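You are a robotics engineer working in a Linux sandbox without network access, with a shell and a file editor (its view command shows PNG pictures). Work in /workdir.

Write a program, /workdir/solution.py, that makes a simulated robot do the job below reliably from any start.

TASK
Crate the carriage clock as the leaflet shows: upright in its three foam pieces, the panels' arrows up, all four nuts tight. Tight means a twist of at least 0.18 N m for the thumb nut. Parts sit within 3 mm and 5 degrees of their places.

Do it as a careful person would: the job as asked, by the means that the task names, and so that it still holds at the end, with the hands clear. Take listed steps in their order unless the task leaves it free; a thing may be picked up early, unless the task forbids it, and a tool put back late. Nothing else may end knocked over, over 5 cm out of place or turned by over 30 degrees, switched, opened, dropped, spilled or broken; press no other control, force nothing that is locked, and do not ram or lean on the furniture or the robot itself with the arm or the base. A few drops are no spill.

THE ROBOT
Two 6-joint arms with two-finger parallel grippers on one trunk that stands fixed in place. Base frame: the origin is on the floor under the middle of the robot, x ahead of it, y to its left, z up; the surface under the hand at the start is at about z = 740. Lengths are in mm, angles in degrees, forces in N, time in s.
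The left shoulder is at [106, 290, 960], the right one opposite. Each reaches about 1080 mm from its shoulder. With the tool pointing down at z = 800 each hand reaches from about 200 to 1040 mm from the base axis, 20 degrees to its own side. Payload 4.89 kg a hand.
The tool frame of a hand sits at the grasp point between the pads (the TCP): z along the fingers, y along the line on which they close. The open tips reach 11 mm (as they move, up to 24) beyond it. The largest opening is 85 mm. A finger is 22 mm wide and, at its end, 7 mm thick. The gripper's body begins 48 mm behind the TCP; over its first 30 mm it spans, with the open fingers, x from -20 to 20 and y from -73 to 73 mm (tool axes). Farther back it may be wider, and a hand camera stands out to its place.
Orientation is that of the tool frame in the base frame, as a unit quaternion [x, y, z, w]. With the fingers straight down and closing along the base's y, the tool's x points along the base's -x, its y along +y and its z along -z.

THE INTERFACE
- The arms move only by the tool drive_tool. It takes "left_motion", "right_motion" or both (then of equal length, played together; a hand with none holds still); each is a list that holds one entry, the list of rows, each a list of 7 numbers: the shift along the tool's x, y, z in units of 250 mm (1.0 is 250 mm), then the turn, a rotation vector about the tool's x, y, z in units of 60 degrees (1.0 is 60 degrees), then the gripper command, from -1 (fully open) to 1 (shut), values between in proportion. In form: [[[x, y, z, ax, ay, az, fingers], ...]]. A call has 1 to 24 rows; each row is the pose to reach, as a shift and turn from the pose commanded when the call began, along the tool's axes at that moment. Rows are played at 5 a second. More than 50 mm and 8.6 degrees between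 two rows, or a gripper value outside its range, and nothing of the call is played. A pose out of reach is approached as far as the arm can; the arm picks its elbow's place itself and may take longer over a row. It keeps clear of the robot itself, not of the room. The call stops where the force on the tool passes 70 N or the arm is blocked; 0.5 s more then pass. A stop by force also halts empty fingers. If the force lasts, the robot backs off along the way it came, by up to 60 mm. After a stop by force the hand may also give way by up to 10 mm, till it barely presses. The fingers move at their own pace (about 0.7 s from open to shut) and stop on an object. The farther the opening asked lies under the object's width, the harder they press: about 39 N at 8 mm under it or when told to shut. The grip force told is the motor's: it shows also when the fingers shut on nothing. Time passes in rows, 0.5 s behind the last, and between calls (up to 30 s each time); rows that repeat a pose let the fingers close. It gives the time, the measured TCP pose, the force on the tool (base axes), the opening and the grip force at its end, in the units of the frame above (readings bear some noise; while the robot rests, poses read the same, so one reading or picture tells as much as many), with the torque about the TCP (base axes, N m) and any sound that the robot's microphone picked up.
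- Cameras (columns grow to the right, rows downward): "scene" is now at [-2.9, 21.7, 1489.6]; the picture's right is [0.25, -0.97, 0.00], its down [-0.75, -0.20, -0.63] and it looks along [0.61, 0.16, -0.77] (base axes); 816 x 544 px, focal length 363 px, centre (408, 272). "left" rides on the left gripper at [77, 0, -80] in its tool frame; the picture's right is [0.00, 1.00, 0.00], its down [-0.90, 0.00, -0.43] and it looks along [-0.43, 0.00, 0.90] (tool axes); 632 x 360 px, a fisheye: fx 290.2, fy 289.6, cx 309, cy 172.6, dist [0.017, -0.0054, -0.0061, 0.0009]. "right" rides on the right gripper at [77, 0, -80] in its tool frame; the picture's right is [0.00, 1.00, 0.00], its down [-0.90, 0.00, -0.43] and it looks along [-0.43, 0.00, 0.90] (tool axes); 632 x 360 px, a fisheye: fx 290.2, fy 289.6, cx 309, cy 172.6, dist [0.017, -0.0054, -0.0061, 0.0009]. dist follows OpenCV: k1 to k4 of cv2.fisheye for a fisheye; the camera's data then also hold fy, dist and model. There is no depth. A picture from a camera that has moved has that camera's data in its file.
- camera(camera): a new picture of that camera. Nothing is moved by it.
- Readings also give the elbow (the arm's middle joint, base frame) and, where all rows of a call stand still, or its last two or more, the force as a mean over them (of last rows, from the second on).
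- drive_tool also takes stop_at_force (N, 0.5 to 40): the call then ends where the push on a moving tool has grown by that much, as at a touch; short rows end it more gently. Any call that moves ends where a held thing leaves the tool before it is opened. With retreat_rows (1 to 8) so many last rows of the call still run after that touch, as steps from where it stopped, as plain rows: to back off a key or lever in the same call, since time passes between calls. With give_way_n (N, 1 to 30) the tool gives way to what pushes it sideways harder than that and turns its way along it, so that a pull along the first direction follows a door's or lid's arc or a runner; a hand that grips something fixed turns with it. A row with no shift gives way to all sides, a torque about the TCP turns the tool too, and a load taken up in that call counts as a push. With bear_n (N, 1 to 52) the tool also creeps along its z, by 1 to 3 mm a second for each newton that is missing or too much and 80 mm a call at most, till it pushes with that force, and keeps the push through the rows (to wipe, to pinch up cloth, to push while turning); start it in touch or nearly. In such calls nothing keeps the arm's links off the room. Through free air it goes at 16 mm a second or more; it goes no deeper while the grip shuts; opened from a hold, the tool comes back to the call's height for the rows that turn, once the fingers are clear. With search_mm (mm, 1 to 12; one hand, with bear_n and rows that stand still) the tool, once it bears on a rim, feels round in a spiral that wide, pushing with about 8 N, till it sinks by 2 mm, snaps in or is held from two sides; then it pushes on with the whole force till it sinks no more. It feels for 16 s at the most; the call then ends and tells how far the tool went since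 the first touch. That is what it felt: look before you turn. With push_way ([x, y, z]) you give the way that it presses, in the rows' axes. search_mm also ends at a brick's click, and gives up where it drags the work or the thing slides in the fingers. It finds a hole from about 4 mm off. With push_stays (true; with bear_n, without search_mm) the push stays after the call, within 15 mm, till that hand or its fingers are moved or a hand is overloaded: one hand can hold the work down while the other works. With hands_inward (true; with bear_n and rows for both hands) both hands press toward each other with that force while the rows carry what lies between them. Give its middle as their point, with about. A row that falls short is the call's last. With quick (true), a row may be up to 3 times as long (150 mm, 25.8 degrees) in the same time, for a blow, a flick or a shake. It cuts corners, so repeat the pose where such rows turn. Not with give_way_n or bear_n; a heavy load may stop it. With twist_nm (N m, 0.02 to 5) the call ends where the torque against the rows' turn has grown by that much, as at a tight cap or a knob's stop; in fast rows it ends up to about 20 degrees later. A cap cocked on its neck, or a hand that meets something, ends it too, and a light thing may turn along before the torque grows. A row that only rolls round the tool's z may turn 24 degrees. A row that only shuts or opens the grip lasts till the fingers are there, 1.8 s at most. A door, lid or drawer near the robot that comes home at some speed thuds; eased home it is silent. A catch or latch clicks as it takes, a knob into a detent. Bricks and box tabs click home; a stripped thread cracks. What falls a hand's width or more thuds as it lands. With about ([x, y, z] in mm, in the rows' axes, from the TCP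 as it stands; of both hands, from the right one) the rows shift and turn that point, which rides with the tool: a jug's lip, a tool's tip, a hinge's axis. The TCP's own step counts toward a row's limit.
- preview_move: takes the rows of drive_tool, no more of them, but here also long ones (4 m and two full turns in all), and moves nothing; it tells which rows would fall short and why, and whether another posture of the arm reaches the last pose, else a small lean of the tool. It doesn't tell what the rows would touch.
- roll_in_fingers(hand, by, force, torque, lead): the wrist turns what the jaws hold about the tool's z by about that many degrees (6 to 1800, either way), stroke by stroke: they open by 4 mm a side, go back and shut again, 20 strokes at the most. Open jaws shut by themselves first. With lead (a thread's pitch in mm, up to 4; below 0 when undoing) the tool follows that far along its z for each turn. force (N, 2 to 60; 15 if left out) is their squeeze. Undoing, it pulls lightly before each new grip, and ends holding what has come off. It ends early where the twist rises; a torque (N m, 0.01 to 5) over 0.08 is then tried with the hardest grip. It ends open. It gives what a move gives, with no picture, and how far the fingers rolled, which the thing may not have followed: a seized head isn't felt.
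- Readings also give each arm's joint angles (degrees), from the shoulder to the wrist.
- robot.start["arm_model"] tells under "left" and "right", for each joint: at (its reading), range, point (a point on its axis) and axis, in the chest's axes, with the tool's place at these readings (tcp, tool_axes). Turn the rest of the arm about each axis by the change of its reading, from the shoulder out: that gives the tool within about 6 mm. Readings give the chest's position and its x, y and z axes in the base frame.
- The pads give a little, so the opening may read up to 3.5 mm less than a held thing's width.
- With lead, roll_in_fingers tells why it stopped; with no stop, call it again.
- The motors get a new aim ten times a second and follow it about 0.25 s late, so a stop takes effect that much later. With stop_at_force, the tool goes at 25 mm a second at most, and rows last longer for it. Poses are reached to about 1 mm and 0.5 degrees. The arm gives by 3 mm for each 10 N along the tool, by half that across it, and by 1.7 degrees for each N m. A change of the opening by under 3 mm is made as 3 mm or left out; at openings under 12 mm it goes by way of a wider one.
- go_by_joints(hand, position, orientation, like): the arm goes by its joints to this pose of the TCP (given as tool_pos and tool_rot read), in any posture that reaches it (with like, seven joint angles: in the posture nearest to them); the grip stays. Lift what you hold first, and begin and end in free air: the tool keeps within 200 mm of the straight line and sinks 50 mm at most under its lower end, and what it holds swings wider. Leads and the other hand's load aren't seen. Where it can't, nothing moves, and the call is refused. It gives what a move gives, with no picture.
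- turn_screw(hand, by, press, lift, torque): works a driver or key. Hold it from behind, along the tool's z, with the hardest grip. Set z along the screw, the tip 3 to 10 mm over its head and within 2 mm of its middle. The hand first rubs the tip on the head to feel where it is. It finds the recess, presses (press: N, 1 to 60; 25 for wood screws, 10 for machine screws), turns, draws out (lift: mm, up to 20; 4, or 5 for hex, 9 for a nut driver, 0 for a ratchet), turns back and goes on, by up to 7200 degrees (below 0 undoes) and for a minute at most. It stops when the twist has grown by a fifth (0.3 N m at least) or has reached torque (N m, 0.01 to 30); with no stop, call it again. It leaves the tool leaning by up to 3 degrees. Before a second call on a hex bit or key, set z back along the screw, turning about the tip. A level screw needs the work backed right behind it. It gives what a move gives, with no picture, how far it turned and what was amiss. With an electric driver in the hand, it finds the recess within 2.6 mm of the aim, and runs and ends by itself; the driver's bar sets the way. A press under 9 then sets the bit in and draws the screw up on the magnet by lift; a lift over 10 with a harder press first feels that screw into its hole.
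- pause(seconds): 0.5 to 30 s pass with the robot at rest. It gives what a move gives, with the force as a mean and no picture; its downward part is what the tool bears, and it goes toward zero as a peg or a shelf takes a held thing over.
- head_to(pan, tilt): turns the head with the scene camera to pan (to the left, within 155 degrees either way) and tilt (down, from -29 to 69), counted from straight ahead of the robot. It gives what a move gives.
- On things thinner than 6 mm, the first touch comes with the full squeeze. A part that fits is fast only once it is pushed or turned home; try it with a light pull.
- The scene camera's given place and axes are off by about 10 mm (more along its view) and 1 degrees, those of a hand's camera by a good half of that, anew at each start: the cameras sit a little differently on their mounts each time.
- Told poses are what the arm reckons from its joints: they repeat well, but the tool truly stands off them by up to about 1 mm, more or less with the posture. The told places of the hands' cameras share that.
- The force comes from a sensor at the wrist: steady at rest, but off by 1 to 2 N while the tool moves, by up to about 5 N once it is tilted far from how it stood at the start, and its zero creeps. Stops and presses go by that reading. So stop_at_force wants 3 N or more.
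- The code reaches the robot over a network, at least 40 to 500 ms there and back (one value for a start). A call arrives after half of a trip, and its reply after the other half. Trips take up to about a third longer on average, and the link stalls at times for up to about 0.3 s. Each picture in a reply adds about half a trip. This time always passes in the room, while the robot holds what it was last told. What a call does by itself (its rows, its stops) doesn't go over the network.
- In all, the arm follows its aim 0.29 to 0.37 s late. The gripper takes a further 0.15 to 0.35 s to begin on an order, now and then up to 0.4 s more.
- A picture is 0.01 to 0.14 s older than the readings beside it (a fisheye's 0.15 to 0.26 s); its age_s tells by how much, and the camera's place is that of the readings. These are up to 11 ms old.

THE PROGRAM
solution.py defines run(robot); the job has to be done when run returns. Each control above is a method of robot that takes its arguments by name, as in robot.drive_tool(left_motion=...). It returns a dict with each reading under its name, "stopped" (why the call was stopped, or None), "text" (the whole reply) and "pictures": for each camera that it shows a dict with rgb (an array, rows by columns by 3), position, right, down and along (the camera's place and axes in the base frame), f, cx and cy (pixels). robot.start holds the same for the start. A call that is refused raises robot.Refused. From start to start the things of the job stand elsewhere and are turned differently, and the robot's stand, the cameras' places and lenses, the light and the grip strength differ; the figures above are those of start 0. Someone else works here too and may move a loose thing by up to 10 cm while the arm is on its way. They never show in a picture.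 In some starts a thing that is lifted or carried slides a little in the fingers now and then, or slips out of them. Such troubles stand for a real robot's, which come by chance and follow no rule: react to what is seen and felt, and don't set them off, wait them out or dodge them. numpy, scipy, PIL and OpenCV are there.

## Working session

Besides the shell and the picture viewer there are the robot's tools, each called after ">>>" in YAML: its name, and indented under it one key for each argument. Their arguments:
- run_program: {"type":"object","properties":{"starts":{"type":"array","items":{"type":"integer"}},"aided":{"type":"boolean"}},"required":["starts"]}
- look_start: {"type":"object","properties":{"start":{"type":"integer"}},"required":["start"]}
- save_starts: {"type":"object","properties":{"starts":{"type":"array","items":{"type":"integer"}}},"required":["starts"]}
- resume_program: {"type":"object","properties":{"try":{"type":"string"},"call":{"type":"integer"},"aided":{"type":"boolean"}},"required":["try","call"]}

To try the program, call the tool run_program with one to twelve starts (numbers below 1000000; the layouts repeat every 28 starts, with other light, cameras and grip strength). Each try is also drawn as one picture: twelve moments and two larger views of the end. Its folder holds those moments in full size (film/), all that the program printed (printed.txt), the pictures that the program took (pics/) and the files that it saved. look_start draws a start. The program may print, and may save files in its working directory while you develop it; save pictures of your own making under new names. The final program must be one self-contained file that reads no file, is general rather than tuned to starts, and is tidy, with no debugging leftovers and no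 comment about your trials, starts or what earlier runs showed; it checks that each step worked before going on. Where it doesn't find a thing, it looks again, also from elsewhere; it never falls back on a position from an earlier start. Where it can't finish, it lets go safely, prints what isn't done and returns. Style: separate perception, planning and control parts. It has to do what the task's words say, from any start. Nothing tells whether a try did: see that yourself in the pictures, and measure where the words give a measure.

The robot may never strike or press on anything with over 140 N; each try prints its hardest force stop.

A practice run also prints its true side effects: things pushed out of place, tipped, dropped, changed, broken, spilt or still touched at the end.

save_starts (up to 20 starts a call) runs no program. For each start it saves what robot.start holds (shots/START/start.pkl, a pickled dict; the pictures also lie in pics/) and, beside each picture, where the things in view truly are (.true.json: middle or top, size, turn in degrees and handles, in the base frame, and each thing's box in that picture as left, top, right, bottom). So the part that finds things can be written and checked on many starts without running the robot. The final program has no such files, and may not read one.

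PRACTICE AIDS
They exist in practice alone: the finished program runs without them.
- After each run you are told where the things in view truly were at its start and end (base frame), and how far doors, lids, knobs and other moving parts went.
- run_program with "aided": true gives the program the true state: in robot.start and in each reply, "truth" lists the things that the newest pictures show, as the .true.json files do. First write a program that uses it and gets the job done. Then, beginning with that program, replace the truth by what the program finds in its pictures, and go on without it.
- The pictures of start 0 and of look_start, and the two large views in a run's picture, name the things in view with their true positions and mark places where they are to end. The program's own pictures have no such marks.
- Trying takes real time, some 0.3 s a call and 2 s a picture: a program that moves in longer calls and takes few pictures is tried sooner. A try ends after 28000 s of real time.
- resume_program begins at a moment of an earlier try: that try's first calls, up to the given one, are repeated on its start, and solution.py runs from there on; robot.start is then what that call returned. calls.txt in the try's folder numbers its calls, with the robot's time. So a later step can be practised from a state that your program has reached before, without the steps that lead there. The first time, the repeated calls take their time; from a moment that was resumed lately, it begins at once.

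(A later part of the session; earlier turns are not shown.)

```bash
cd /workdir && cat src/c_camera.py src/d_finding.py
```

```text
from b_shapes import *


# ======================================================================
# Perception: hand cameras and the fitting of shapes to their pictures
# ======================================================================

NOMINAL_MOUNT = pose((77.0, 0.0, -80.0), rot_z(90) @ rot_x(-25.55))

# Ranges of log red/green and log blue/green, both counted from the bench mat's, and of log brightness.
COLOURS = {
    "mat": ((-0.06, 0.06), (-0.06, 0.06), (4.2, 6.0)),
    "plywood": ((0.05, 0.55), (-0.65, -0.13), (3.0, 6.0)),
    "pine": ((0.20, 0.75), (-0.95, -0.33), (2.9, 6.0)),
    "mahogany": ((0.22, 0.65), (-0.52, -0.06), (3.4, 5.3)),
    "brass": ((-0.02, 0.60), (-1.70, -0.45), (3.0, 6.0)),
    "pink": ((0.16, 0.55), (0.00, 0.26), (4.3, 6.0)),
    "white": ((-0.01, 0.22), (-0.10, 0.12), (4.3, 6.0)),
    "paper": ((-0.05, 0.30), (-0.30, 0.12), (4.2, 6.0)),
    "black": ((-0.10, 0.20), (-0.08, 0.20), (2.4, 4.5)),
    "red": ((0.70, 3.00), (-0.40, 0.35), (2.8, 6.0)),
}


class Lens:
    """Projection of a pinhole or fisheye camera, from the data of one of its pictures."""

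    def __init__(self, picture):
        self.focal = np.array([picture["f"], picture.get("fy", picture["f"])], float)
        self.middle = np.array([picture["cx"], picture["cy"]], float)
        self.fisheye = picture.get("model") == "fisheye"
        self.dist = np.resize(np.append(picture.get("dist", []), np.zeros(4)), 4)
        self.size = np.array(picture["rgb"].shape[1::-1])

    def _radius(self, angle):
        if not self.fisheye:
            return np.tan(np.minimum(angle, 1.5))
        k, t = self.dist.tolist(), angle * angle
        return angle * (1 + t * (k[0] + t * (k[1] + t * (k[2] + t * k[3]))))

    def project(self, local):
        r = np.hypot(local[..., 0], local[..., 1]) + 1e-6
        scale = self._radius(np.minimum(np.arctan2(r, local[..., 2]), 1.5)) / r
        return local[..., :2] * scale[..., None] * self.focal.astype(local.dtype) + self.middle.astype(local.dtype)

    def rays(self, pixels):
        d = (np.asarray(pixels, float) - self.middle) / self.focal
        r = np.linalg.norm(d, axis=-1, keepdims=True) + 1e-9
        angles = np.linspace(0, 1.45, 400)
        angle = np.interp(r, self._radius(angles), angles)
        return np.concatenate([d / r * np.sin(angle), np.cos(angle)], -1)

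    def covers(self, pixels, margin=4):
        inside = ((pixels > margin) & (pixels < self.size - 1 - margin)).all(-1)
        return inside & (np.linalg.norm((pixels - self.middle) / self.focal, axis=-1) < 1.04)


class Mount:
    """Where a camera truly sits on its hand, and the tint in which it shows the bench mat."""

    def __init__(self):
        self.T = NOMINAL_MOUNT.copy()
        self.tint = np.zeros(3)


class View:
    """One picture of a hand camera, with the pose and opening of that hand."""

    def __init__(self, picture, mount, tool, opening):
        self.rgb = np.ascontiguousarray(picture["rgb"][..., :3], np.uint8)
        self.lens = Lens(picture)
        self.mount = mount
        self.opening = opening
        self._masks = {}
        left, _, right = np.linalg.svd(np.column_stack([picture[k] for k in ("right", "down", "along")]))
        self.tool = pose(tool[:3, 3], left @ right @ NOMINAL_MOUNT[:3, :3].T)

    @property
    def camera(self):
        return self.tool @ self.mount.T

    @cached_property
    def finger_boxes(self):
        boxes = hand_shape(round(self.opening)).boxes
        return boxes[boxes[:, 1, 2] > -80] + np.array([[-1.0], [1.0]])

    @cached_property
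    def tints(self):
        logs = np.log(cv2.GaussianBlur(self.rgb, (3, 3), 0).astype(np.float32) + 12)
        return np.dstack([logs[..., 0] - logs[..., 1], logs[..., 2] - logs[..., 1], logs.mean(2)])

    def mask(self, colour):
        if colour not in self._masks:
            low, high = np.transpose(COLOURS[colour]) + self.mount.tint
            self._masks[colour] = cv2.inRange(self.tints, low, high) > 0
        return self._masks[colour]

    @cached_property
    def edge_maps(self):
        """For eight directions: how near each pixel is to a colour edge of that direction (0 to 255)."""
        smooth = cv2.GaussianBlur(np.sqrt(self.rgb.astype(np.float32) + 20) * 24, (0, 0), 1.0)
        dx, dy = cv2.Sobel(smooth, cv2.CV_32F, 1, 0), cv2.Sobel(smooth, cv2.CV_32F, 0, 1)
        xx, yy, xy = (dx * dx).sum(2), (dy * dy).sum(2), (dx * dy).sum(2)
        across, strength = 0.5 * np.arctan2(2 * xy, xx - yy), np.sqrt(np.hypot(xx - yy, 2 * xy))
        edges = cv2.Canny(*[(strength * f(across)).astype(np.int16) for f in (np.cos, np.sin)], 25, 50, L2gradient=True)
        maps = []
        for k in range(8):
            along = (edges > 0) & (np.abs(wrap(np.degrees(across) + 90 - 22.5 * k, 180)) < 20)
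            distance = cv2.distanceTransform((~along).astype(np.uint8), cv2.DIST_L2, 3)
            maps.append((255 / (1 + (distance / 2.0) ** 2)).astype(np.uint8))
        return np.array(maps)

    @cached_property
    def clear(self):
        """Mask of the pixels that are neither outside the lens's circle nor covered by the fingers."""
        width, height = self.lens.size
        pixels = grid_points(np.arange(0, height, 4) + 1.5, np.arange(0, width, 4) + 1.5)[:, ::-1]
        eye = self.mount.T[:3, 3]
        far = eye + 250 * self.lens.rays(pixels) @ self.mount.T[:3, :3].T
        free = self.lens.covers(pixels, 2) & ~rays_blocked(far, eye, self.finger_boxes)
        return np.kron(free.reshape(-(-height // 4), -1), np.ones((4, 4), bool))[:height, :width]

    def project(self, points):
        camera = self.camera.astype(points.dtype)
        return self.lens.project((points - camera[:3, 3]) @ camera[:3, :3])

    def cells(self, pixels):
        """Row and column indices of pixel positions; those beyond the picture fall on its rim."""
        return tuple(np.clip(np.rint(pixels[..., k]).astype(int), 0, self.lens.size[k] - 1) for k in (1, 0))

    def edge_nearness(self, pixels, along):
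        direction = np.rint(np.arctan2(along[..., 1], along[..., 0]) * (8 / np.pi)).astype(int) % 8
        return self.edge_maps[(direction, *self.cells(pixels))] / np.float32(255)

    def hits_plane(self, pixels, z):
        camera = self.camera
        rays = self.lens.rays(pixels) @ camera[:3, :3].T
        return camera[:3, 3] + rays * ((z - camera[2, 3]) / np.minimum(rays[..., 2:], -1e-3))


def sample(image, pixels):
    """Bilinear look-up of an image at an array of pixel positions."""
    flat = np.asarray(pixels, np.float32).reshape(-1, 2)
    padded = np.resize(flat, (max(1, -(-len(flat) // 1024)), 1024, 2))
    values = cv2.remap(image, padded, None, cv2.INTER_LINEAR, borderMode=cv2.BORDER_REPLICATE)
    return values.reshape(-1, *image.shape[2:])[:len(flat)].reshape(*pixels.shape[:-1], *image.shape[2:])


def rays_blocked(starts, eye, boxes, skip=1.5):
    """Which of the lines from the starts to the eye pass through any of the boxes."""
    way = (eye - starts).astype(np.float32)
    length = np.linalg.norm(way, axis=1, keepdims=True)
    slope = length / np.where(np.abs(way) < 1e-4, 1e-4, way)
    starts, boxes = starts.astype(np.float32), boxes.astype(np.float32)
    near, far = np.float32(skip), length
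    for k in range(3):
        a = (boxes[:, 0, k] - starts[:, k, None]) * slope[:, k, None]
        b = (boxes[:, 1, k] - starts[:, k, None]) * slope[:, k, None]
        near, far = np.maximum(near, np.minimum(a, b)), np.minimum(far, np.maximum(a, b))
    return (near < far).any(1)


def hidden(points, view, bodies, fingers=True):
    """Which points the view cannot see for the bodies or its own fingers."""
    eye = view.camera[:3, 3]
    blocked = np.zeros(len(points), bool)
    if not len(points):
        return blocked
    middle = points.mean(0)
    way, reach = middle - eye, np.linalg.norm(points - middle, axis=1).max()
    screens = [(view.tool, view.finger_boxes)] if fingers else []
    for body in bodies:
        T = body.pose_in(view)
        offset = apply(T, body.shape.centre) - eye
        along = np.clip(offset @ way / (way @ way), 0, 1)
        if np.linalg.norm(offset - along * way) < body.shape.radius + reach * along + 5:
            screens.append((T, body.shape.screens))
    for T, boxes in screens:
        back = inv(T)
        blocked |= rays_blocked(apply(back, points), apply(back, eye), boxes)
    return blocked


def visible_edges(body, view, others, spacing=2.5):
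    """Edge points of a body that a view shows well: indices, places, pixels and pixel normals."""
    shape, T, eye = body.shape, body.pose_in(view), view.camera[:3, 3]
    sight = apply(inv(T), eye) - shape.points
    distance = np.linalg.norm(sight, axis=1)
    sight /= distance[:, None]
    scale = view.lens.focal[0] / distance
    facing = np.einsum("nij,nj->ni", shape.normals, sight)
    thin = (facing.min(1) > 0) & ((facing * shape.face_widths).min(1) * scale < 3.0)
    across = np.cross(shape.tangents, sight)
    usable = ((facing.max(1) > 0.03) | (shape.bulge != 0)) & ~thin & (np.linalg.norm(across, axis=1) > 0.25)
    index = np.flatnonzero(usable)
    index = index[::max(1, int(spacing / (3.0 * scale.mean())))]
    local = shape.points[index] + shape.bulge[index, None] * unit(across[index])
    points = apply(T, local)
    pixels = view.project(points)
    keep = view.lens.covers(pixels)
    probes = apply(T, local + 0.4 * shape.normals[index].sum(1))[keep]
    screens = [body] + [other for other in others if other is not body]
    keep[keep] = ~hidden(probes, view, screens, fingers=body.kind != "fingers")
    index, points, pixels = index[keep], points[keep], pixels[keep]
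    along = unit(view.project(points + 0.5 * shape.tangents[index] @ T[:3, :3].T) - pixels)
    return index, points, pixels, along[:, ::-1] * (-1, 1)


def find_steps(view, pixels, normals, reach):
    """The three best colour steps across each edge point: offsets (pixels) and strengths."""
    offsets = np.arange(-reach - 2, reach + 2.1, 0.5)
    lines = pixels[:, None] + offsets[:, None] * normals[:, None]
    along = (normals[:, ::-1] * (-1, 1))[:, None]
    strips = [sample(view.rgb, lines + t * along).astype(np.float32) for t in (-1.3, 0.0, 1.3)]
    profile = (strips[0] + strips[1] + strips[2]) / 3
    slope = np.linalg.norm(ndimage.gaussian_filter1d(profile, 1.3, axis=1, order=1), axis=2) * 2
    sideways = np.linalg.norm(ndimage.gaussian_filter1d(strips[2] - strips[0], 1.3, axis=1), axis=2) / 2.6
    before, middle, after = slope[:, 2:-4], slope[:, 3:-3], slope[:, 4:-2]
    strength = (middle - 1.2 * sideways[:, 3:-3]) / np.sqrt((profile[:, 3:-3].mean(2) + 25) / 150)
    strength = np.where((middle > before) & (middle >= after), np.maximum(strength, 0), 0)
    fine = offsets[3:-3] + 0.25 * (after - before) / np.maximum(2 * middle - before - after, 1e-3)
    best = np.argsort(-strength * np.exp(-0.5 * (offsets[3:-3] / (reach + 1)) ** 2), axis=1)[:, :3]
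    return np.take_along_axis(fine, best, 1), np.take_along_axis(strength, best, 1)


def step_weight(strength):
    return strength ** 2 / (strength ** 2 + 6.0 ** 2)


@dataclass
class EdgeMatch:
    """Colour steps found near the edges of one body in one view."""
    body: Body
    view: View
    index: np.ndarray
    points: np.ndarray
    gradient: np.ndarray     # pixels across the edge for each mm that its point moves
    offsets: np.ndarray
    strengths: np.ndarray

    def agreement(self, tolerance=1.0):
        return (step_weight(self.strengths) * np.exp(-0.5 * (self.offsets / tolerance) ** 2)).max(1)


def match_edges(body, view, others, reach):
    index, points, pixels, normals = visible_edges(body, view, others)
    if len(index) < 3:
        return None
    moved = view.project(points[:, None] + 0.1 * np.eye(3))
    gradient = np.einsum("nkj,nj->nk", moved - pixels[:, None], normals) / 0.1
    return EdgeMatch(body, view, index, points, gradient, *find_steps(view, pixels, normals, reach))


def twist_pose(twist):
    return pose(twist[:3], spin(twist[3:]))


def twist_between(A, B):
    D = inv(A) @ B
    return np.concatenate([D[:3, 3], rotvec_of(D)])


def twist_rows(T, points, gradient):
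    """How pixel offsets change with a small shift (mm) and turn (degrees) of the frame T."""
    local = gradient @ T[:3, :3]
    return np.hstack([local, np.radians(np.cross(apply(inv(T), points), local))])


# How far a pose is expected to lie from its first guess: x, y, z (mm), then turns (degrees).
RESTING = (30, 30, 0.5, 0.05, 0.05, 20)
FREE = (20, 20, 20, 20, 20, 20)
MOUNT_SPREAD = (5, 5, 5, 1, 1, 1)
ARM_SPREAD = (0.25, 0.25, 0.25, 0.03, 0.03, 0.03)


def fit(free, views, others=(), fixed=(), reaches=(8, 5, 3, 2), arm_spread=None):
    """Move bodies and mounts until the bodies' edges lie on colour steps in the views.

    free maps each body or mount to its expected spread (or covariance). Fixed bodies are matched but stay;
    the others only hide things. With arm_spread each view's pose may give a little, too.
    Sets each body's support: the share of its visible edges that the pictures confirm.
    """
    free = dict(free)
    bodies = [b for b in free if isinstance(b, Body)] + list(fixed)
    screens = bodies + [b for b in others if b not in bodies]
    if arm_spread is not None:
        free.update({view: arm_spread for view in views})
    name = {item: "tool" if isinstance(item, View) else "T" for item in free}
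    guess = {item: getattr(item, name[item]).copy() for item in free}
    column = {item: 6 * k for k, item in enumerate(free)}
    stiffness = block_diag(*[np.linalg.inv(np.diag(np.square(s, dtype=float)) if np.ndim(s) == 1 else s)
                             for s in free.values()])

    def matches_at(reach):
        pairs = [(b, v) for v in views for b in bodies if b.only_in in (None, v)]
        return [m for m in (match_edges(b, v, screens, reach) for b, v in pairs) if m]

    for reach in reaches:
        terms = []
        for m in matches_at(reach):
            frames = [(m.body, m.body.pose_in(m.view), 1), (m.view.mount, m.view.camera, -1)]
            if not m.body.on_hand:
                frames.append((m.view, m.view.tool, -1))
            if m.body.sits_on:
                frames.append((m.body.sits_on, m.body.sits_on.T, 1))
            frames = [f for f in frames if f[0] in free]
            if frames:
                terms.append((m, np.concatenate([column[item] + np.arange(6) for item, _, _ in frames]),
                              np.hstack([sign * twist_rows(T, m.points, m.gradient) for _, T, sign in frames])))
        away = np.concatenate([twist_between(guess[item], getattr(item, name[item])) for item in free])
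        step = np.zeros(len(away))
        for scale in np.geomspace(0.7 * reach, max(0.6, 0.2 * reach), 4):
            H, b = stiffness.copy(), -stiffness @ away
            for m, columns, J in terms:
                misfit = (m.offsets - (J @ step[columns])[:, None]) / scale
                weights = step_weight(m.strengths) * np.exp(-0.5 * misfit ** 2)
< truncated lines 317-401 >
....project(rays.mean(1)))]]


def points_along(lines, count):
    shares = np.linspace(0, 1, 2 * count + 1)[1::2, None]
    return lines[:, :1] * (1 - shares) + lines[:, 1:] * shares


def line_votes(lines, views):
    """How many of the views show an edge along each line in space."""
    points = points_along(lines.astype(np.float32), 6)
    votes = np.zeros(len(lines))
    for view in views:
        pixels = view.project(points)
        nearness = view.edge_nearness(pixels, np.gradient(pixels, axis=1)) * view.clear[view.cells(pixels)]
        votes += np.clip(2.5 * nearness.mean(1) - 1, 0, 1)
    return votes


def space_lines(views):
    """Straight edges over the bench, as pairs of points: each is cut by two views and confirmed by more."""
    eyes = np.array([view.camera[:3, 3] for view in views])
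    rays = [picture_lines(view) @ view.camera[:3, :3].T for view in views]
    normals = [unit(np.cross(r[:, 0], r[:, 1])) for r in rays]
    found = []
    for a, eye in enumerate(eyes):
        near = np.argsort(np.linalg.norm(eyes - eye, axis=1))[1:10]
        lines, owners = [np.zeros((0, 2, 3))], [np.zeros(0, int)]
        for b in near[:5]:
            slopes = np.einsum("aek,bk->abe", rays[a], normals[b])
            ranges = (normals[b] @ (eyes[b] - eye))[:, None] / np.where(np.abs(slopes) > 0.06, slopes, np.inf)
            heights = eye[2] + ranges * rays[a][:, None, :, 2]
            i, j = np.nonzero(((ranges > 100) & (ranges < 800) & (heights > TABLE_Z - 6)).all(2))
            cut = eye + ranges[i, j, :, None] * rays[a][i]
            way = rays[b][j, 1] - rays[b][j, 0]
            shares = np.einsum("nek,nk->ne", unit(cut - eyes[b]) - rays[b][j, :1], way) / (way * way).sum(1)[:, None]
            overlap = np.diff(np.clip(shares, 0, 1))[:, 0] > 0.4 * np.maximum(np.ptp(shares, axis=1), 1)
            lines.append(cut[overlap])
            owners.append(i[overlap])
        lines, owners = np.concatenate(lines), np.concatenate(owners)
        votes = line_votes(lines, [views[b] for b in near])
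        order = np.argsort(-votes)
        best = order[np.unique(owners[order], return_index=True)[1]]
        found += [(votes[k], lines[k]) for k in best if votes[k] > min(2.4, 0.7 * len(near))]
    lines = np.array([line for _, line in sorted(found, key=lambda f: -f[0])]).reshape(-1, 2, 3)
    return lines[distinct(np.hstack([lines.mean(1), np.abs(lines[:, 1] - lines[:, 0]) / 2]), 3.0)]


def distinct(points, radius):
    """Indices of the points that have no earlier one within a radius."""
    pairs = cKDTree(points).query_pairs(radius, output_type="ndarray")
    return np.setdiff1d(np.arange(len(points)), pairs[:, 1])


@dataclass
class Look:
    """How a kind of thing looks, how many there are, and on what heights over the bench it is kept."""
    count: int
    colour: str
    rests: tuple = (0.0,)
    spread: tuple = RESTING
    mark: tuple = None       # a box that is white on one side only: the dial, the label
    doubt: float = 0.03      # how much merit a wrong pose can gain from reflections and shadows


LOOKS = {
    "base": Look(1, "plywood"),
    "cradle": Look(1, "black"),
    "collar": Look(1, "white"),
    "pad": Look(1, "pink"),
    "clock": Look(1, "brass", mark=block(24, 0, 26, 50, y=-22.5), doubt=0.12),
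    "top": Look(1, "plywood", mark=block(76, 30, 6, 6, y=-32)),
    "bar": Look(2, "mahogany"),
    "post": Look(4, "pine", (0.0, 8.0)),
    "panel": Look(4, "plywood", (6.0,), (8, 8, 0.7, 4, 0.5, 5)),
    "rack": Look(1, "plywood"),
    "pegboard": Look(1, "plywood"),
    "nut": Look(4, "red", doubt=0.07),
}
LIKELY, SURE = 0.45, 0.58      # merits of a find


def frames_along(ways, hints):
    """Rotations with their x along the ways and their y nearest to the hints."""
    x = unit(ways)
    y = unit(hints - x * (x * hints).sum(-1, keepdims=True))
    return np.stack([x, y, np.cross(x, y)], -1)


def place_all(stack, points):
    return points @ stack[:, :3, :3].transpose(0, 2, 1) + stack[:, None, :3, 3]


def guesses_on_lines(shape, lines, roll_step):
    """Poses that lay an edge of a shape along a line, from one of its ends."""
    ridges = np.array(shape.ridges)
    ridges = np.concatenate([ridges, ridges[:, [1, 0, 2]]])
    lines = np.concatenate([lines, lines[:, ::-1]])
    sizes, lengths = (np.linalg.norm(a[:, 1] - a[:, 0], axis=1) for a in (ridges, lines))
    i, j = np.nonzero((sizes > 22) & (lengths[:, None] > 0.45 * sizes) & (lengths[:, None] < sizes + 8))
    ours = frames_along(ridges[:, 1] - ridges[:, 0], ridges[:, 2]).transpose(0, 2, 1)
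    theirs = frames_along(lines[:, 1] - lines[:, 0], np.array([0.01, 0.0, 1.0]))
    for roll in range(0, 360, roll_step):
        rots = (theirs @ rot_x(roll))[i] @ ours[j]
        yield poses(lines[i, 0] - np.einsum("nab,nb->na", rots, ridges[j, 0]), rots)


def guesses_for_nuts(views, highest):
    """Poses of a nut, flat and tipped, wherever the views agree on red."""
    eyes = np.array([view.camera[:3, 3] for view in views])
    spots = [np.zeros((0, 3))]
    for view in views:
        pixels = np.argwhere(cv2.erode((view.mask("red") & view.clear).astype(np.uint8), np.ones((5, 5))))[::5, ::-1]
        spots += [view.hits_plane(pixels, z) for z in np.arange(TABLE_Z + 7, highest + 15, 7)]
    spots = np.unique(np.rint(np.concatenate(spots) / 3.5), axis=0) * 3.5
    spots = spots[np.linalg.norm(spots[:, None, :2] - eyes[:, :2], axis=2).min(1) < 300]
    spots = spots[colour_share(spots[:, None] + grid_points((-5, 5), (-5, 5), (0,)), views, "red") > 0.6]
    for tip, heading in [(0, 0)] + list(itertools.product(range(25, 180, 22), range(0, 360, 30))):
        rot = rot_z(heading) @ rot_y(tip)
        yield poses(spots - rot @ SHAPES["nut"].centre, rot)


def heights_of(shape, stack):
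    """How far a shape's lowest corner lies over the bench in each pose."""
    return (stack[:, 2, :3] @ shape.hull.T).min(1) + stack[:, 2, 3] - TABLE_Z


def is_upright(T):
    return T[..., 2, 2] > math.cos(math.radians(8))


def set_down(kind, stack):
    """Poses that are nearly those of a thing as it is kept, made so exactly; and which these are."""
    shape, rests = SHAPES[kind], np.array(LOOKS[kind].rests)
    if kind == "post":
        stack = np.where(stack[:, 2:3, 2:3] < 0, stack @ END_OVER_END, stack)
    misfit = stack[:, 2, 3, None] + shape.bounds[0, 2] - TABLE_Z - rests
    kept = is_upright(stack) & (np.abs(misfit).min(1) < 9)
    level = stack.copy()
    level[:, :3, :3] = frames_along(stack[:, :3, 0] * (1, 1, 0), np.cross(UP, stack[:, :3, 0]))
    level[:, :3, 3] += (stack[:, :3, :3] - level[:, :3, :3]) @ (shape.bounds[1] * UP)
    level[:, 2, 3] = TABLE_Z + rests[np.abs(misfit).argmin(1)] - shape.bounds[0, 2]
    return np.where(kept[:, None, None], level, stack), kept


def inside_share(points, bodies, margin):
    """For each set of points in a stack: the share that lies in the bodies, or within a margin of them."""
    flat = points.reshape(-1, 3)
    inside = np.zeros(len(flat), bool)
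    for body in bodies:
        local = apply(inv(body.world), flat)
        near = within(local, body.shape.bounds, margin)
        inside[near] |= box_distance(local[near], body.shape.solids) < margin
    return inside.reshape(points.shape[:-1]).mean(-1)


def mean_edge_votes(shape, stack, views, count=48):
    votes, seen = np.zeros(len(stack)), np.full(len(stack), count / 2)
    for view in views:
        near = np.linalg.norm(stack[:, :2, 3] - view.camera[:2, 3], axis=1) < 340
        more = edge_votes(shape, stack[near], view, count)
        votes[near] += more[0]
        seen[near] += more[1]
    return votes / seen


def climb(body, views, spread, rounds=(1.0, 0.6, 0.3), count=300, riders=()):
    """Move a body to the pose with the most edge votes among random ones around it, ever nearer."""
    random = np.random.default_rng(1)
    pivot = pose(body.shape.centre)
    shapes = [(body.shape, pose())] + [(rider.shape, rider.T) for rider in riders]
    for scale in rounds:
        twists = random.normal(size=(count, 6)) * spread * scale * (np.arange(count) > 0)[:, None]
        moves = pivot @ poses(twists[:, :3], spin(twists[:, 3:])) @ inv(pivot)
        votes = sum(edge_votes(shape, body.pose_in(view) @ moves @ T, view, 90)[0]
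                    for view in views for shape, T in shapes)
        body.T = body.T @ moves[votes.argmax()]


def best_views(body, views, count):
    """The nearest of the views that show most of a body."""
    def worth(view):
        shown = view.clear[view.cells(view.project(apply(body.world, body.shape.inner[:20])))].mean()
        return shown / np.linalg.norm(body.centre - view.camera[:3, 3])
    return sorted(views, key=worth, reverse=True)[:count]


def shown_share(body, view, others):
    """How much of a body a view should show."""
    points = apply(body.world, body.shape.inner[:30])
    others = [other for other in others if other is not body]
    return (view.clear[view.cells(view.project(points))] & ~hidden(points, view, others, fingers=False)).mean()


def seen_share(points, colour, views, others):
    """Like colour_share for one set of points, without those that other bodies hide."""
    hits, seen = 0, 3
    for view in views:
        cells = view.cells(view.project(points))
        shown = view.clear[cells] & ~hidden(points, view, others, fingers=False)
        hits, seen = hits + (view.mask(colour)[cells] & shown).sum(), seen + shown.sum()
    return hits / seen


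def merit(body, views, others, colour_needed=0.77):
    """How well edges and colour speak for a body that was just fitted."""
    points = apply(body.pose_in(views[0]), body.shape.inner[:60])
    others = [other for other in others if other is not body]
    return body.support * min(1.0, seen_share(points, LOOKS[body.kind].colour, views, others) / colour_needed)


def turn_right_way(body, views, others):
    """Of the quarter turns about a body's own axis, take the one that its grooves or marks speak for."""
    mark = LOOKS[body.kind].mark
    if body.kind != "post" and not mark:
        return
    others = [other for other in others if other is not body]
    turns = [Body(body.kind, body.world @ pose(rot=rot_z(turn))) for turn in range(0, 360, 90)]
    worth = []
    for turned in turns:
        fit({}, views, others, [turned], reaches=())
        worth.append(turned.support)
        if mark:
            spots = apply(turned.T, grid_points(*[np.linspace(*ends, 4) for ends in np.reshape(mark, (3, 2))]))
            plain = seen_share(spots, LOOKS[body.kind].colour, views, others + [turned])
            worth[-1] += seen_share(spots, "paper", views, others + [turned]) - plain
    best = int(np.argmax(worth))
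    body.T, body.support = body.T @ pose(rot=rot_z(90 * best)), turns[best].support


class Finder:
    """Finds things in a set of views."""

    def __init__(self, views):
        self.views = views
        self.lines = space_lines(views)

    def guesses(self, kind, known, anyhow):
        """Likely poses, the best first: as things are kept, or lying anyhow and anywhere."""
        shape, colour = SHAPES[kind], LOOKS[kind].colour
        highest = 190 if anyhow else 20
        tumbles = anyhow or kind in ("post", "nut")
        if kind == "nut":
            stacks = guesses_for_nuts(self.views, TABLE_Z + highest)
        else:
            points = points_along(self.lines, 4)
            around = points[:, None] + grid_points((-4, 4), (-4, 4), (0,))[:, None]
            fresh = inside_share(points, known, 3.0) < 0.7
            fresh &= colour_share(around, self.views, colour).max(1) > 0.4
            stacks = guesses_on_lines(shape, self.lines[fresh], 15 if tumbles else 90)
        likely = []
        for stack in stacks:
            stack, kept = set_down(kind, stack)
            heights = heights_of(shape, stack)
            stack = stack[kept | tumbles & (heights > -5) & (heights < highest)]
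            likely.append(stack)
        stack = np.concatenate(likely)
        stack = stack[np.unique(np.rint(self.signature(shape, stack) / 3), axis=0, return_index=True)[1]]
        worth = mean_edge_votes(shape, stack, self.views, 16)
        stack = stack[np.argsort(-worth)[:6000]]
        points = place_all(stack, shape.inner[:16])
        worth = mean_edge_votes(shape, stack, self.views, 64) * colour_share(points, self.views, colour) ** 0.5
        stack = stack[np.argsort(-worth * (inside_share(points, known, -1.0) < 0.2))[:1500]]
        return stack[distinct(self.signature(shape, stack), 5.0)]

    @staticmethod
    def signature(shape, stack):
        """Numbers that are alike for poses that fill the same room."""
        arms = stack[:, :3, :3] * (shape.bounds[1] - shape.centre)
        spread = (arms @ arms.transpose(0, 2, 1))[:, [0, 1, 2, 0, 0, 1], [0, 1, 2, 1, 2, 2]] / shape.radius
        twist = (np.abs(arms[:, :2]).sum(2) if shape.ridges else np.zeros((len(stack), 0)))
        return np.hstack([place_all(stack, shape.centre[None])[:, 0], spread, twist])

    def settle(self, body, known, colour_needed=0.77):
        """Fit a guess to the views; tells its merit."""
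        views = best_views(body, self.views, 6)
        for reaches in ((5, 3), (3, 2)):
            level, kept = set_down(body.kind, body.T[None])
            body.T = level[0]
            spread = LOOKS[body.kind].spread if kept[0] else FREE
            if reaches[0] > 3:
                climb(body, views, np.minimum(spread, (4, 4, 4, 3, 3, 3)))
            else:
                turn_right_way(body, views, known)
            fit({body: spread}, views, known, reaches=reaches)
        return merit(body, views, known, colour_needed)

    def find(self, kind, count, known, least, anyhow=False):
        """Up to so many bodies of a kind that are not among the known ones and have some merit."""
        tried = []

        def clashes(body, bodies):
            return inside_share(apply(body.T, body.shape.inner[:40])[None], bodies, 0.5)[0] > 0.25

        for T in self.guesses(kind, known, anyhow):
            sure = [body for worth, body in tried if worth > SURE]
            if len(sure) >= count and len(tried) > count + 1 or len(tried) > 8 + 3 * count:
                break
            body = Body(kind, T)
            if not clashes(body, sure):
                tried.append((self.settle(body, known + sure), body))
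        found = []
        self.tried = tried  # dev
        for worth, body in sorted(tried, key=lambda t: -t[0]):
            if worth > least and len(found) < count and not clashes(body, known + found):
                found.append(body)
                body.worth = worth  # dev
        return found

    def add_missing(self, bodies, kinds, least, anyhow=False):
        """Add to a list of bodies what it lacks of some kinds."""
        for kind in kinds:
            lacking = LOOKS[kind].count - sum(body.kind == kind for body in bodies)
            if lacking > 0:
                bodies += self.find(kind, lacking, bodies, least, anyhow)
```

```bash
cd /workdir && cat src/e_scene.py
```

```text
from d_finding import *


# ======================================================================
# Perception: what is known about the bench
# ======================================================================

BENCH_GRID = (np.arange(300.0, 800, 10), np.arange(-500.0, 700, 10))
LARGE_KINDS = ("base", "cradle", "collar", "pad", "clock", "top", "bar")
SEEN, GONE = 0.40, 0.27     # merits of a body that a close view confirms, and rules out
SOME_COLOUR = 0.35          # the share of its colour that a known body still shows in shade or glare
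SEATED = (0.8, 0.8, 0.02, 0.02, 0.02, 1.5)      # the play of a part in the crate
LYING = (2, 2, 2, 2, 2, 2)

# How a held part may lie otherwise than thought, in the tool's axes.
FIRM = (0.3, 0.1, 0.01, 0.01, 0.01, 0.01)
SLID = (2, 0.3, 2, 0.4, 3, 0.5)
FLOATING = (2, 1, 2, 1.5, 1.5, 1)


def in_tool_axes(body, spread):
    """The covariance of a held body's pose."""
    back = inv(body.T)
    carry = block_diag(back[:3, :3], back[:3, :3])
    carry[:3, 3:] = np.radians(np.cross(back[:3, 3], back[:3, :3].T).T)
    return carry @ np.diag(np.square(spread)) @ carry.T


class Scene:
    """The bodies on the bench and in the crate, clutter that is none of them, and where the bench is bare."""

    def __init__(self):
        self.bodies = []
        self.clutter = np.zeros((0, 3))
        self.bare = np.zeros([len(axis) for axis in BENCH_GRID], bool)

    @property
    def base(self):
        return next((body for body in self.bodies if body.kind == "base"), None)

    def loose(self, kind):
        return [body for body in self.bodies if body.kind == kind and not body.sits_on]

    def packed(self, *kinds):
        return [body for body in self.bodies if body.sits_on and (body.kind in kinds or not kinds)]

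    def lacking(self, kind):
        return LOOKS[kind].count - sum(body.kind == kind for body in self.bodies)

    def without(self, *bodies):
        return [body for body in self.bodies if body not in bodies]

    def begin(self, views_by_hand):
        """Calibrate the hands' cameras on a first survey, and find what it shows."""
        pads, views = [], sum(views_by_hand, [])
        for own in views_by_hand:
            pads += calibrate_on_fingers(own)
            calibrate_tint(own)
        finder = Finder(views)
        finder.add_missing(self.bodies, LARGE_KINDS, SURE)
        free = {**{view.mount: MOUNT_SPREAD for view in views}, **{body: RESTING for body in self.bodies}}
        fit(free, views, fixed=pads, arm_spread=ARM_SPREAD, reaches=(4, 3, 2))
        self._find(finder)
        self._map(finder)

    def search(self, views, wanted=None):
        """Bring the loose things up to date with new views; a wanted kind is sought lying anyhow, too."""
        finder = Finder(views)
        for body in [body for body in self.bodies if body.kind != "base" and not body.sits_on]:
            near = best_views(body, views, 4)
            if sum(shown_share(body, view, self.bodies) > 0.4 for view in near) >= 3:
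                if finder.settle(body, self.bodies, SOME_COLOUR) < SEEN - LOOKS[body.kind].doubt:
                    self.bodies.remove(body)
        self._find(finder)
        if wanted:
            finder.add_missing(self.bodies, [wanted], LIKELY, anyhow=True)
        self.clutter = self._unexplained(self.clutter)

    def _find(self, finder):
        had_base = self.base
        for least in (SURE, LIKELY):
            finder.add_missing(self.bodies, LOOKS, least)
        if self.base and not had_base or not self.packed():
            self._face_robot()

    def _face_robot(self):
        """The base looks the same from four sides: its front is the side that faces the robot."""
        if self.base:
            off = -90 - yaw_of(self.base.T)
            self.base.T = self.base.T @ pose(rot=rot_z(off - wrap(off, 90)))

    def _unexplained(self, points):
        return points[inside_share(points[:, None], self.bodies, 9.0) == 0]

    def _map(self, finder):
        lengths = np.linalg.norm(finder.lines[:, 1] - finder.lines[:, 0], axis=1)
        points = np.concatenate([np.linspace(*line, int(length / 6) + 2) for line, length in zip(finder.lines, lengths)]
                                + [np.zeros((0, 3))])
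        points = self._unexplained(points[points[:, 2] > TABLE_Z + 15])
        self.clutter = points[cKDTree(points).query_ball_point(points, 15, return_length=True) > 9]
        spots = grid_points(*BENCH_GRID, [TABLE_Z])
        hits, seen = np.zeros(len(spots)), np.zeros(len(spots))
        for view in finder.views:
            cells = view.cells(view.project(spots))
            shown = view.clear[cells] & (np.linalg.norm(spots[:, :2] - view.camera[:2, 3], axis=1) < 280)
            shown[shown] = ~hidden(spots[shown], view, self.bodies, fingers=False)
            hits, seen = hits + (view.mask("mat")[cells] & shown), seen + shown
        covered = inside_share(spots[:, None], self.bodies, 10.0) > 0
        self.bare = ndimage.binary_closing(((hits > 0.6 * seen) | covered).reshape(self.bare.shape))

    def bare_spots(self, radius):
        """Points of the bench that have nothing but the job's things within a radius."""
        room = ndimage.distance_transform_edt(self.bare, sampling=10.0)
        return grid_points(*BENCH_GRID, [TABLE_Z])[room.ravel() > radius]

    def track(self, part, views):
        """Refit a part to close views, if they show it there or nearby; tells its merit."""
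        level, kept = set_down(part.kind, part.T[None])
        kept = kept[0] and not part.sits_on and part.T[2, 2] > 0
        spread = np.minimum(LOOKS[part.kind].spread if kept else LYING, 3)
        start, tried = part.T, []
        for width in (0, 1, 4):
            part.T = level[0] if kept and part.kind != "panel" else start
            if width:
                climb(part, views, np.where(spread < 2, spread, spread * width), (1.0, 0.5, 0.25, 0.12), 500)
            fit({part: spread}, views, self.bodies, reaches=(6, 4, 3, 2))
            tried.append((merit(part, views, self.bodies, SOME_COLOUR) - LOOKS[part.kind].doubt * bool(width), part.T))
            if tried[-1][0] > 0.73 - LOOKS[part.kind].doubt:
                break
        worth, found = max(tried, key=lambda t: t[0])
        part.T = found if worth > SEEN else start
        note("  track", part.kind, [round(t[0], 2) for t in tried], twist_between(start, found))  # dev
        return worth

    def track_load(self, load, view, floating):
        """Refit a held part, which keeps its place unless the view shows that it slid; tells its merit."""
        start, doubt, tried = load.T, LOOKS[load.kind].doubt, []
        slips = grid_points((0, -5, 5, -10, 10), (0, -5, 5, 10), (0, -6, 6, -12, 12, -20, 20))
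        pivot = pose((0, 0, tip_reach(view.opening) - 10))
        stack = pivot @ poses(slips[:, [0, 0, 1]] * (1, 0, 1), spin(slips[:, 2:] * (0, 1, 0))) @ inv(pivot) @ start
        votes = edge_votes(load.shape, view.tool @ stack, view, 200)[0]
        guesses = [(start, FIRM, 0), (start, SLID, doubt)] + [(T, SLID, doubt + 0.03) for T in stack[np.argsort(-votes)[:3]]]
        for load.T, spread, handicap in guesses:
            fit({load: in_tool_axes(load, FLOATING if floating else spread)}, [view], self.bodies,
                reaches=(10, 6, 3, 2) if handicap else (5, 3, 2))
            tried.append((merit(load, [view], self.bodies, SOME_COLOUR) - handicap, load.T))
            if len(tried) == 2 and max(worth for worth, _ in tried) > 0.73 - 2 * doubt:
                break
        worth, found = max(tried, key=lambda t: t[0])
        load.T = found if worth > GONE else start
        note("  load", load.kind, [round(t[0], 2) for t in tried], twist_between(pose(), found @ inv(start)))  # dev
        return worth

    def seat(self, part, slot, views):
        """Count a part as packed if the views show it in its slot, else as loose where it seems to be."""
        part.T, part.sits_on = slot.T, self.base
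        self.track_crate(views)
        seated, worth, doubt = part.T, merit(part, views, self.bodies, SOME_COLOUR), LOOKS[part.kind].doubt
        elsewhere = self.track(part, views) > worth + doubt + 0.04 and gap(seated, part.T)[0] > 2.5
        off = np.abs(twist_between(slot.T, seated))
        note("  seated", slot.kind, round(worth, 2), elsewhere, twist_between(slot.T, seated))  # dev
        if worth > SEEN - doubt and not elsewhere:
            part.T = seated
            if off[:2].max() < slot.play[0] and off[5] < slot.play[1]:
                return True
        part.T, part.sits_on = part.world, None
        return False

    def track_crate(self, views, load=None):
        """Refit the base and what is packed on it; tells whether the views show them there or nearby."""
        base, packed = self.base, self.packed()
        crate, others = [base] + packed, self.bodies + ([load] if load else [])
        base.T = flat_pose(*base.T[:2, 3], TABLE_Z, yaw_of(base.T))
        start, tried = [body.T for body in crate], []
        for width in (0, 1, 4):
            for body, T in zip(crate, start):
                body.T = T
            if width:
                climb(base, views, np.multiply((4, 4, 0, 0, 0, 2), width), (1.0, 0.5, 0.25, 0.12), 400,
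                      self.packed("post", "top", "bar"))
            free = {base: (2, 2, 0.5, 0.08, 0.08, 1), **{part: SEATED for part in packed}}
            matches = fit(free, views, others, reaches=(5, 3, 2))
            votes = np.concatenate([match.agreement() for match in matches] + [np.zeros(10)])
            tried.append((votes.mean() - 0.02 * width, [body.T for body in crate]))
            if tried[0][0] > 0.58:
                break
        worth, found = max(tried, key=lambda t: t[0])
        for body, T in zip(crate, found if worth > SEEN else start):
            body.T = T
        note("  crate", [round(t[0], 2) for t in tried], len(votes), twist_between(start[0], found[0]))  # dev
        return worth > SEEN

    def find_crate(self, views):
        """Look for a crate that has been moved far; tells whether it was found."""
        base = self.base
        for found in Finder(views).find("base", 1, self.without(base, *self.packed()), LIKELY - 0.1):
            off = yaw_of(base.T) - yaw_of(found.T)
            base.T = found.T @ pose(rot=rot_z(off - wrap(off, 90)))
            return True
        return False

    def room_for(self, slot):
        """Where in its slot's frame a part fits best: a panel has to meet the grooves of its two posts."""
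        posts = self.packed("post")
        if slot.kind != "panel" or len(posts) < 4:
            return pose()
        grooves = np.vstack([apply(inv(slot.T) @ post.T, [(11, 0, 0), (0, 11, 0)]) for post in posts])
        left, right = sorted(grooves[np.argsort(np.abs(grooves[:, 1]))[:2]], key=lambda groove: groove[0])
        return flat_pose(*(left + right)[:2] / 2, 0, math.degrees(math.atan2(*(right - left)[1::-1])))
```

```bash
cd /workdir && sed -n 312,382p src/c_camera.py; sed -n 1,24p src/d_finding.py
```

```text
        for scale in np.geomspace(0.7 * reach, max(0.6, 0.2 * reach), 4):
            H, b = stiffness.copy(), -stiffness @ away
            for m, columns, J in terms:
                misfit = (m.offsets - (J @ step[columns])[:, None]) / scale
                weights = step_weight(m.strengths) * np.exp(-0.5 * misfit ** 2)
                pick = np.arange(len(J)), weights.argmax(1)
                weighted = J.T * weights[pick]
                H[np.ix_(columns, columns)] += weighted @ J
                b[columns] += weighted @ m.offsets[pick]
            step = np.linalg.solve(H, b)
        for item, k in column.items():
            setattr(item, name[item], getattr(item, name[item]) @ twist_pose(step[k:k + 6]))

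    matches = matches_at(2)
    for body in bodies:
        votes = np.concatenate([m.agreement() for m in matches if m.body is body] + [np.zeros(5)])
        body.support = float(votes.mean())
    return matches


def edge_votes(shape, candidates, view, count=48, mask=None):
    """For a stack of poses: summed edge nearness of the edge points that face a view, and their number."""
    pick = shape.samples[:count]
    local = (inv(view.camera) @ candidates).astype(np.float32)
    turn = local[:, :3, :3].transpose(0, 2, 1)
    points = shape.points[pick].astype(np.float32) @ turn + local[:, None, :3, 3]
    facing = np.zeros(points.shape[:2], bool)
    for side in range(2):
        facing |= np.einsum("npk,npk->np", shape.normals[pick, side].astype(np.float32) @ turn, points) < 0
    pixels = view.lens.project(points)
    along = view.lens.project(points + shape.tangents[pick].astype(np.float32) @ turn) - pixels
    seen = facing & (view.clear if mask is None else mask)[view.cells(pixels)]
    return (view.edge_nearness(pixels, along) * seen).sum(1), seen.sum(1)


def colour_share(points, views, colour):
    """For each set of points in a stack: how often the views show them in a colour, of the times they can."""
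    hits, seen = 0, 1e-3
    for view in views:
        cells = view.cells(view.project(points.astype(np.float32)))
        hits = hits + (view.mask(colour)[cells] & view.clear[cells]).sum(-1)
        seen = seen + view.clear[cells].sum(-1)
    return hits / seen


def calibrate_tint(views):
    """The commonest light tint under the cameras is the bench mat's."""
    tints = []
    for view in views:
        spots = grid_points(np.arange(480, 680, 8.0), view.camera[1, 3] + np.arange(-250, 250, 8.0), [TABLE_Z])
        cells = view.cells(view.project(spots))
        tints.append(view.tints[cells][view.clear[cells]])
    tints = np.vstack(tints)
    levels = np.arange(-0.3, 0.2, 0.01)
    counts = ndimage.gaussian_filter(np.histogram2d(*tints[tints[:, 2] > 4.4, :2].T, levels)[0], 2)
    views[0].mount.tint[:2] = levels[list(np.unravel_index(counts.argmax(), counts.shape))] + 0.005


def calibrate_on_fingers(views):
    """Set the mount of one hand's camera so that the finger pads fall on their pictures."""
    mount = views[0].mount
    pads = [Body("fingers", pose(), True, pad_shape(view.opening), only_in=view) for view in views]
    shifts = grid_points(np.arange(-12, 12.1, 1.5), np.arange(-12, 12.1, 1.5), np.arange(-18, 18.1, 2))
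    shifts = shifts @ mount.T[:3, :3].T
    votes = sum(edge_votes(pad.shape, view.tool @ poses(-shifts, np.eye(3)), view, 80, np.ones_like(view.clear))[0]
                for pad, view in zip(pads, views))
    mount.T = shifted(mount.T, shifts[votes.argmax()])
    fit({mount: MOUNT_SPREAD}, views, fixed=pads, reaches=(6, 4, 3, 2))
    for view in views:
        del view.clear
    return pads
from c_camera import *


# ======================================================================
# Perception: finding the parts
# ======================================================================

def picture_lines(view):
    """The straight edges in a picture, as pairs of rays in the camera's frame."""
    focal, middle = view.lens.focal[0], np.array([440.0, 250.0])
    flat = grid_points(np.arange(2 * middle[1]), np.arange(2 * middle[0]))[:, ::-1] - middle
    source = view.lens.project(np.column_stack([flat, np.full(len(flat), focal)]).astype(np.float32))
    straight = cv2.remap(view.rgb, source.reshape(int(2 * middle[1]), -1, 2), None, cv2.INTER_LINEAR)
    detector = cv2.createLineSegmentDetector()
    found = [detector.detect((np.sqrt(straight[..., k] + 12.0) * 15.5).astype(np.uint8))[0] for k in (0, 2)]
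    ends = np.concatenate([f.reshape(-1, 2, 2) for f in found if f is not None] + [np.zeros((0, 2, 2))]) - middle
    rays = unit(np.concatenate([ends, np.full((len(ends), 2, 1), focal)], 2))
    long = np.linalg.norm(rays[:, 0] - rays[:, 1], axis=1) * focal > 12
    return rays[long & view.clear[view.cells(view.lens.project(rays.mean(1)))]]


def points_along(lines, count):
    shares = np.linspace(0, 1, 2 * count + 1)[1::2, None]
    return lines[:, :1] * (1 - shares) + lines[:, 1:] * shares
```

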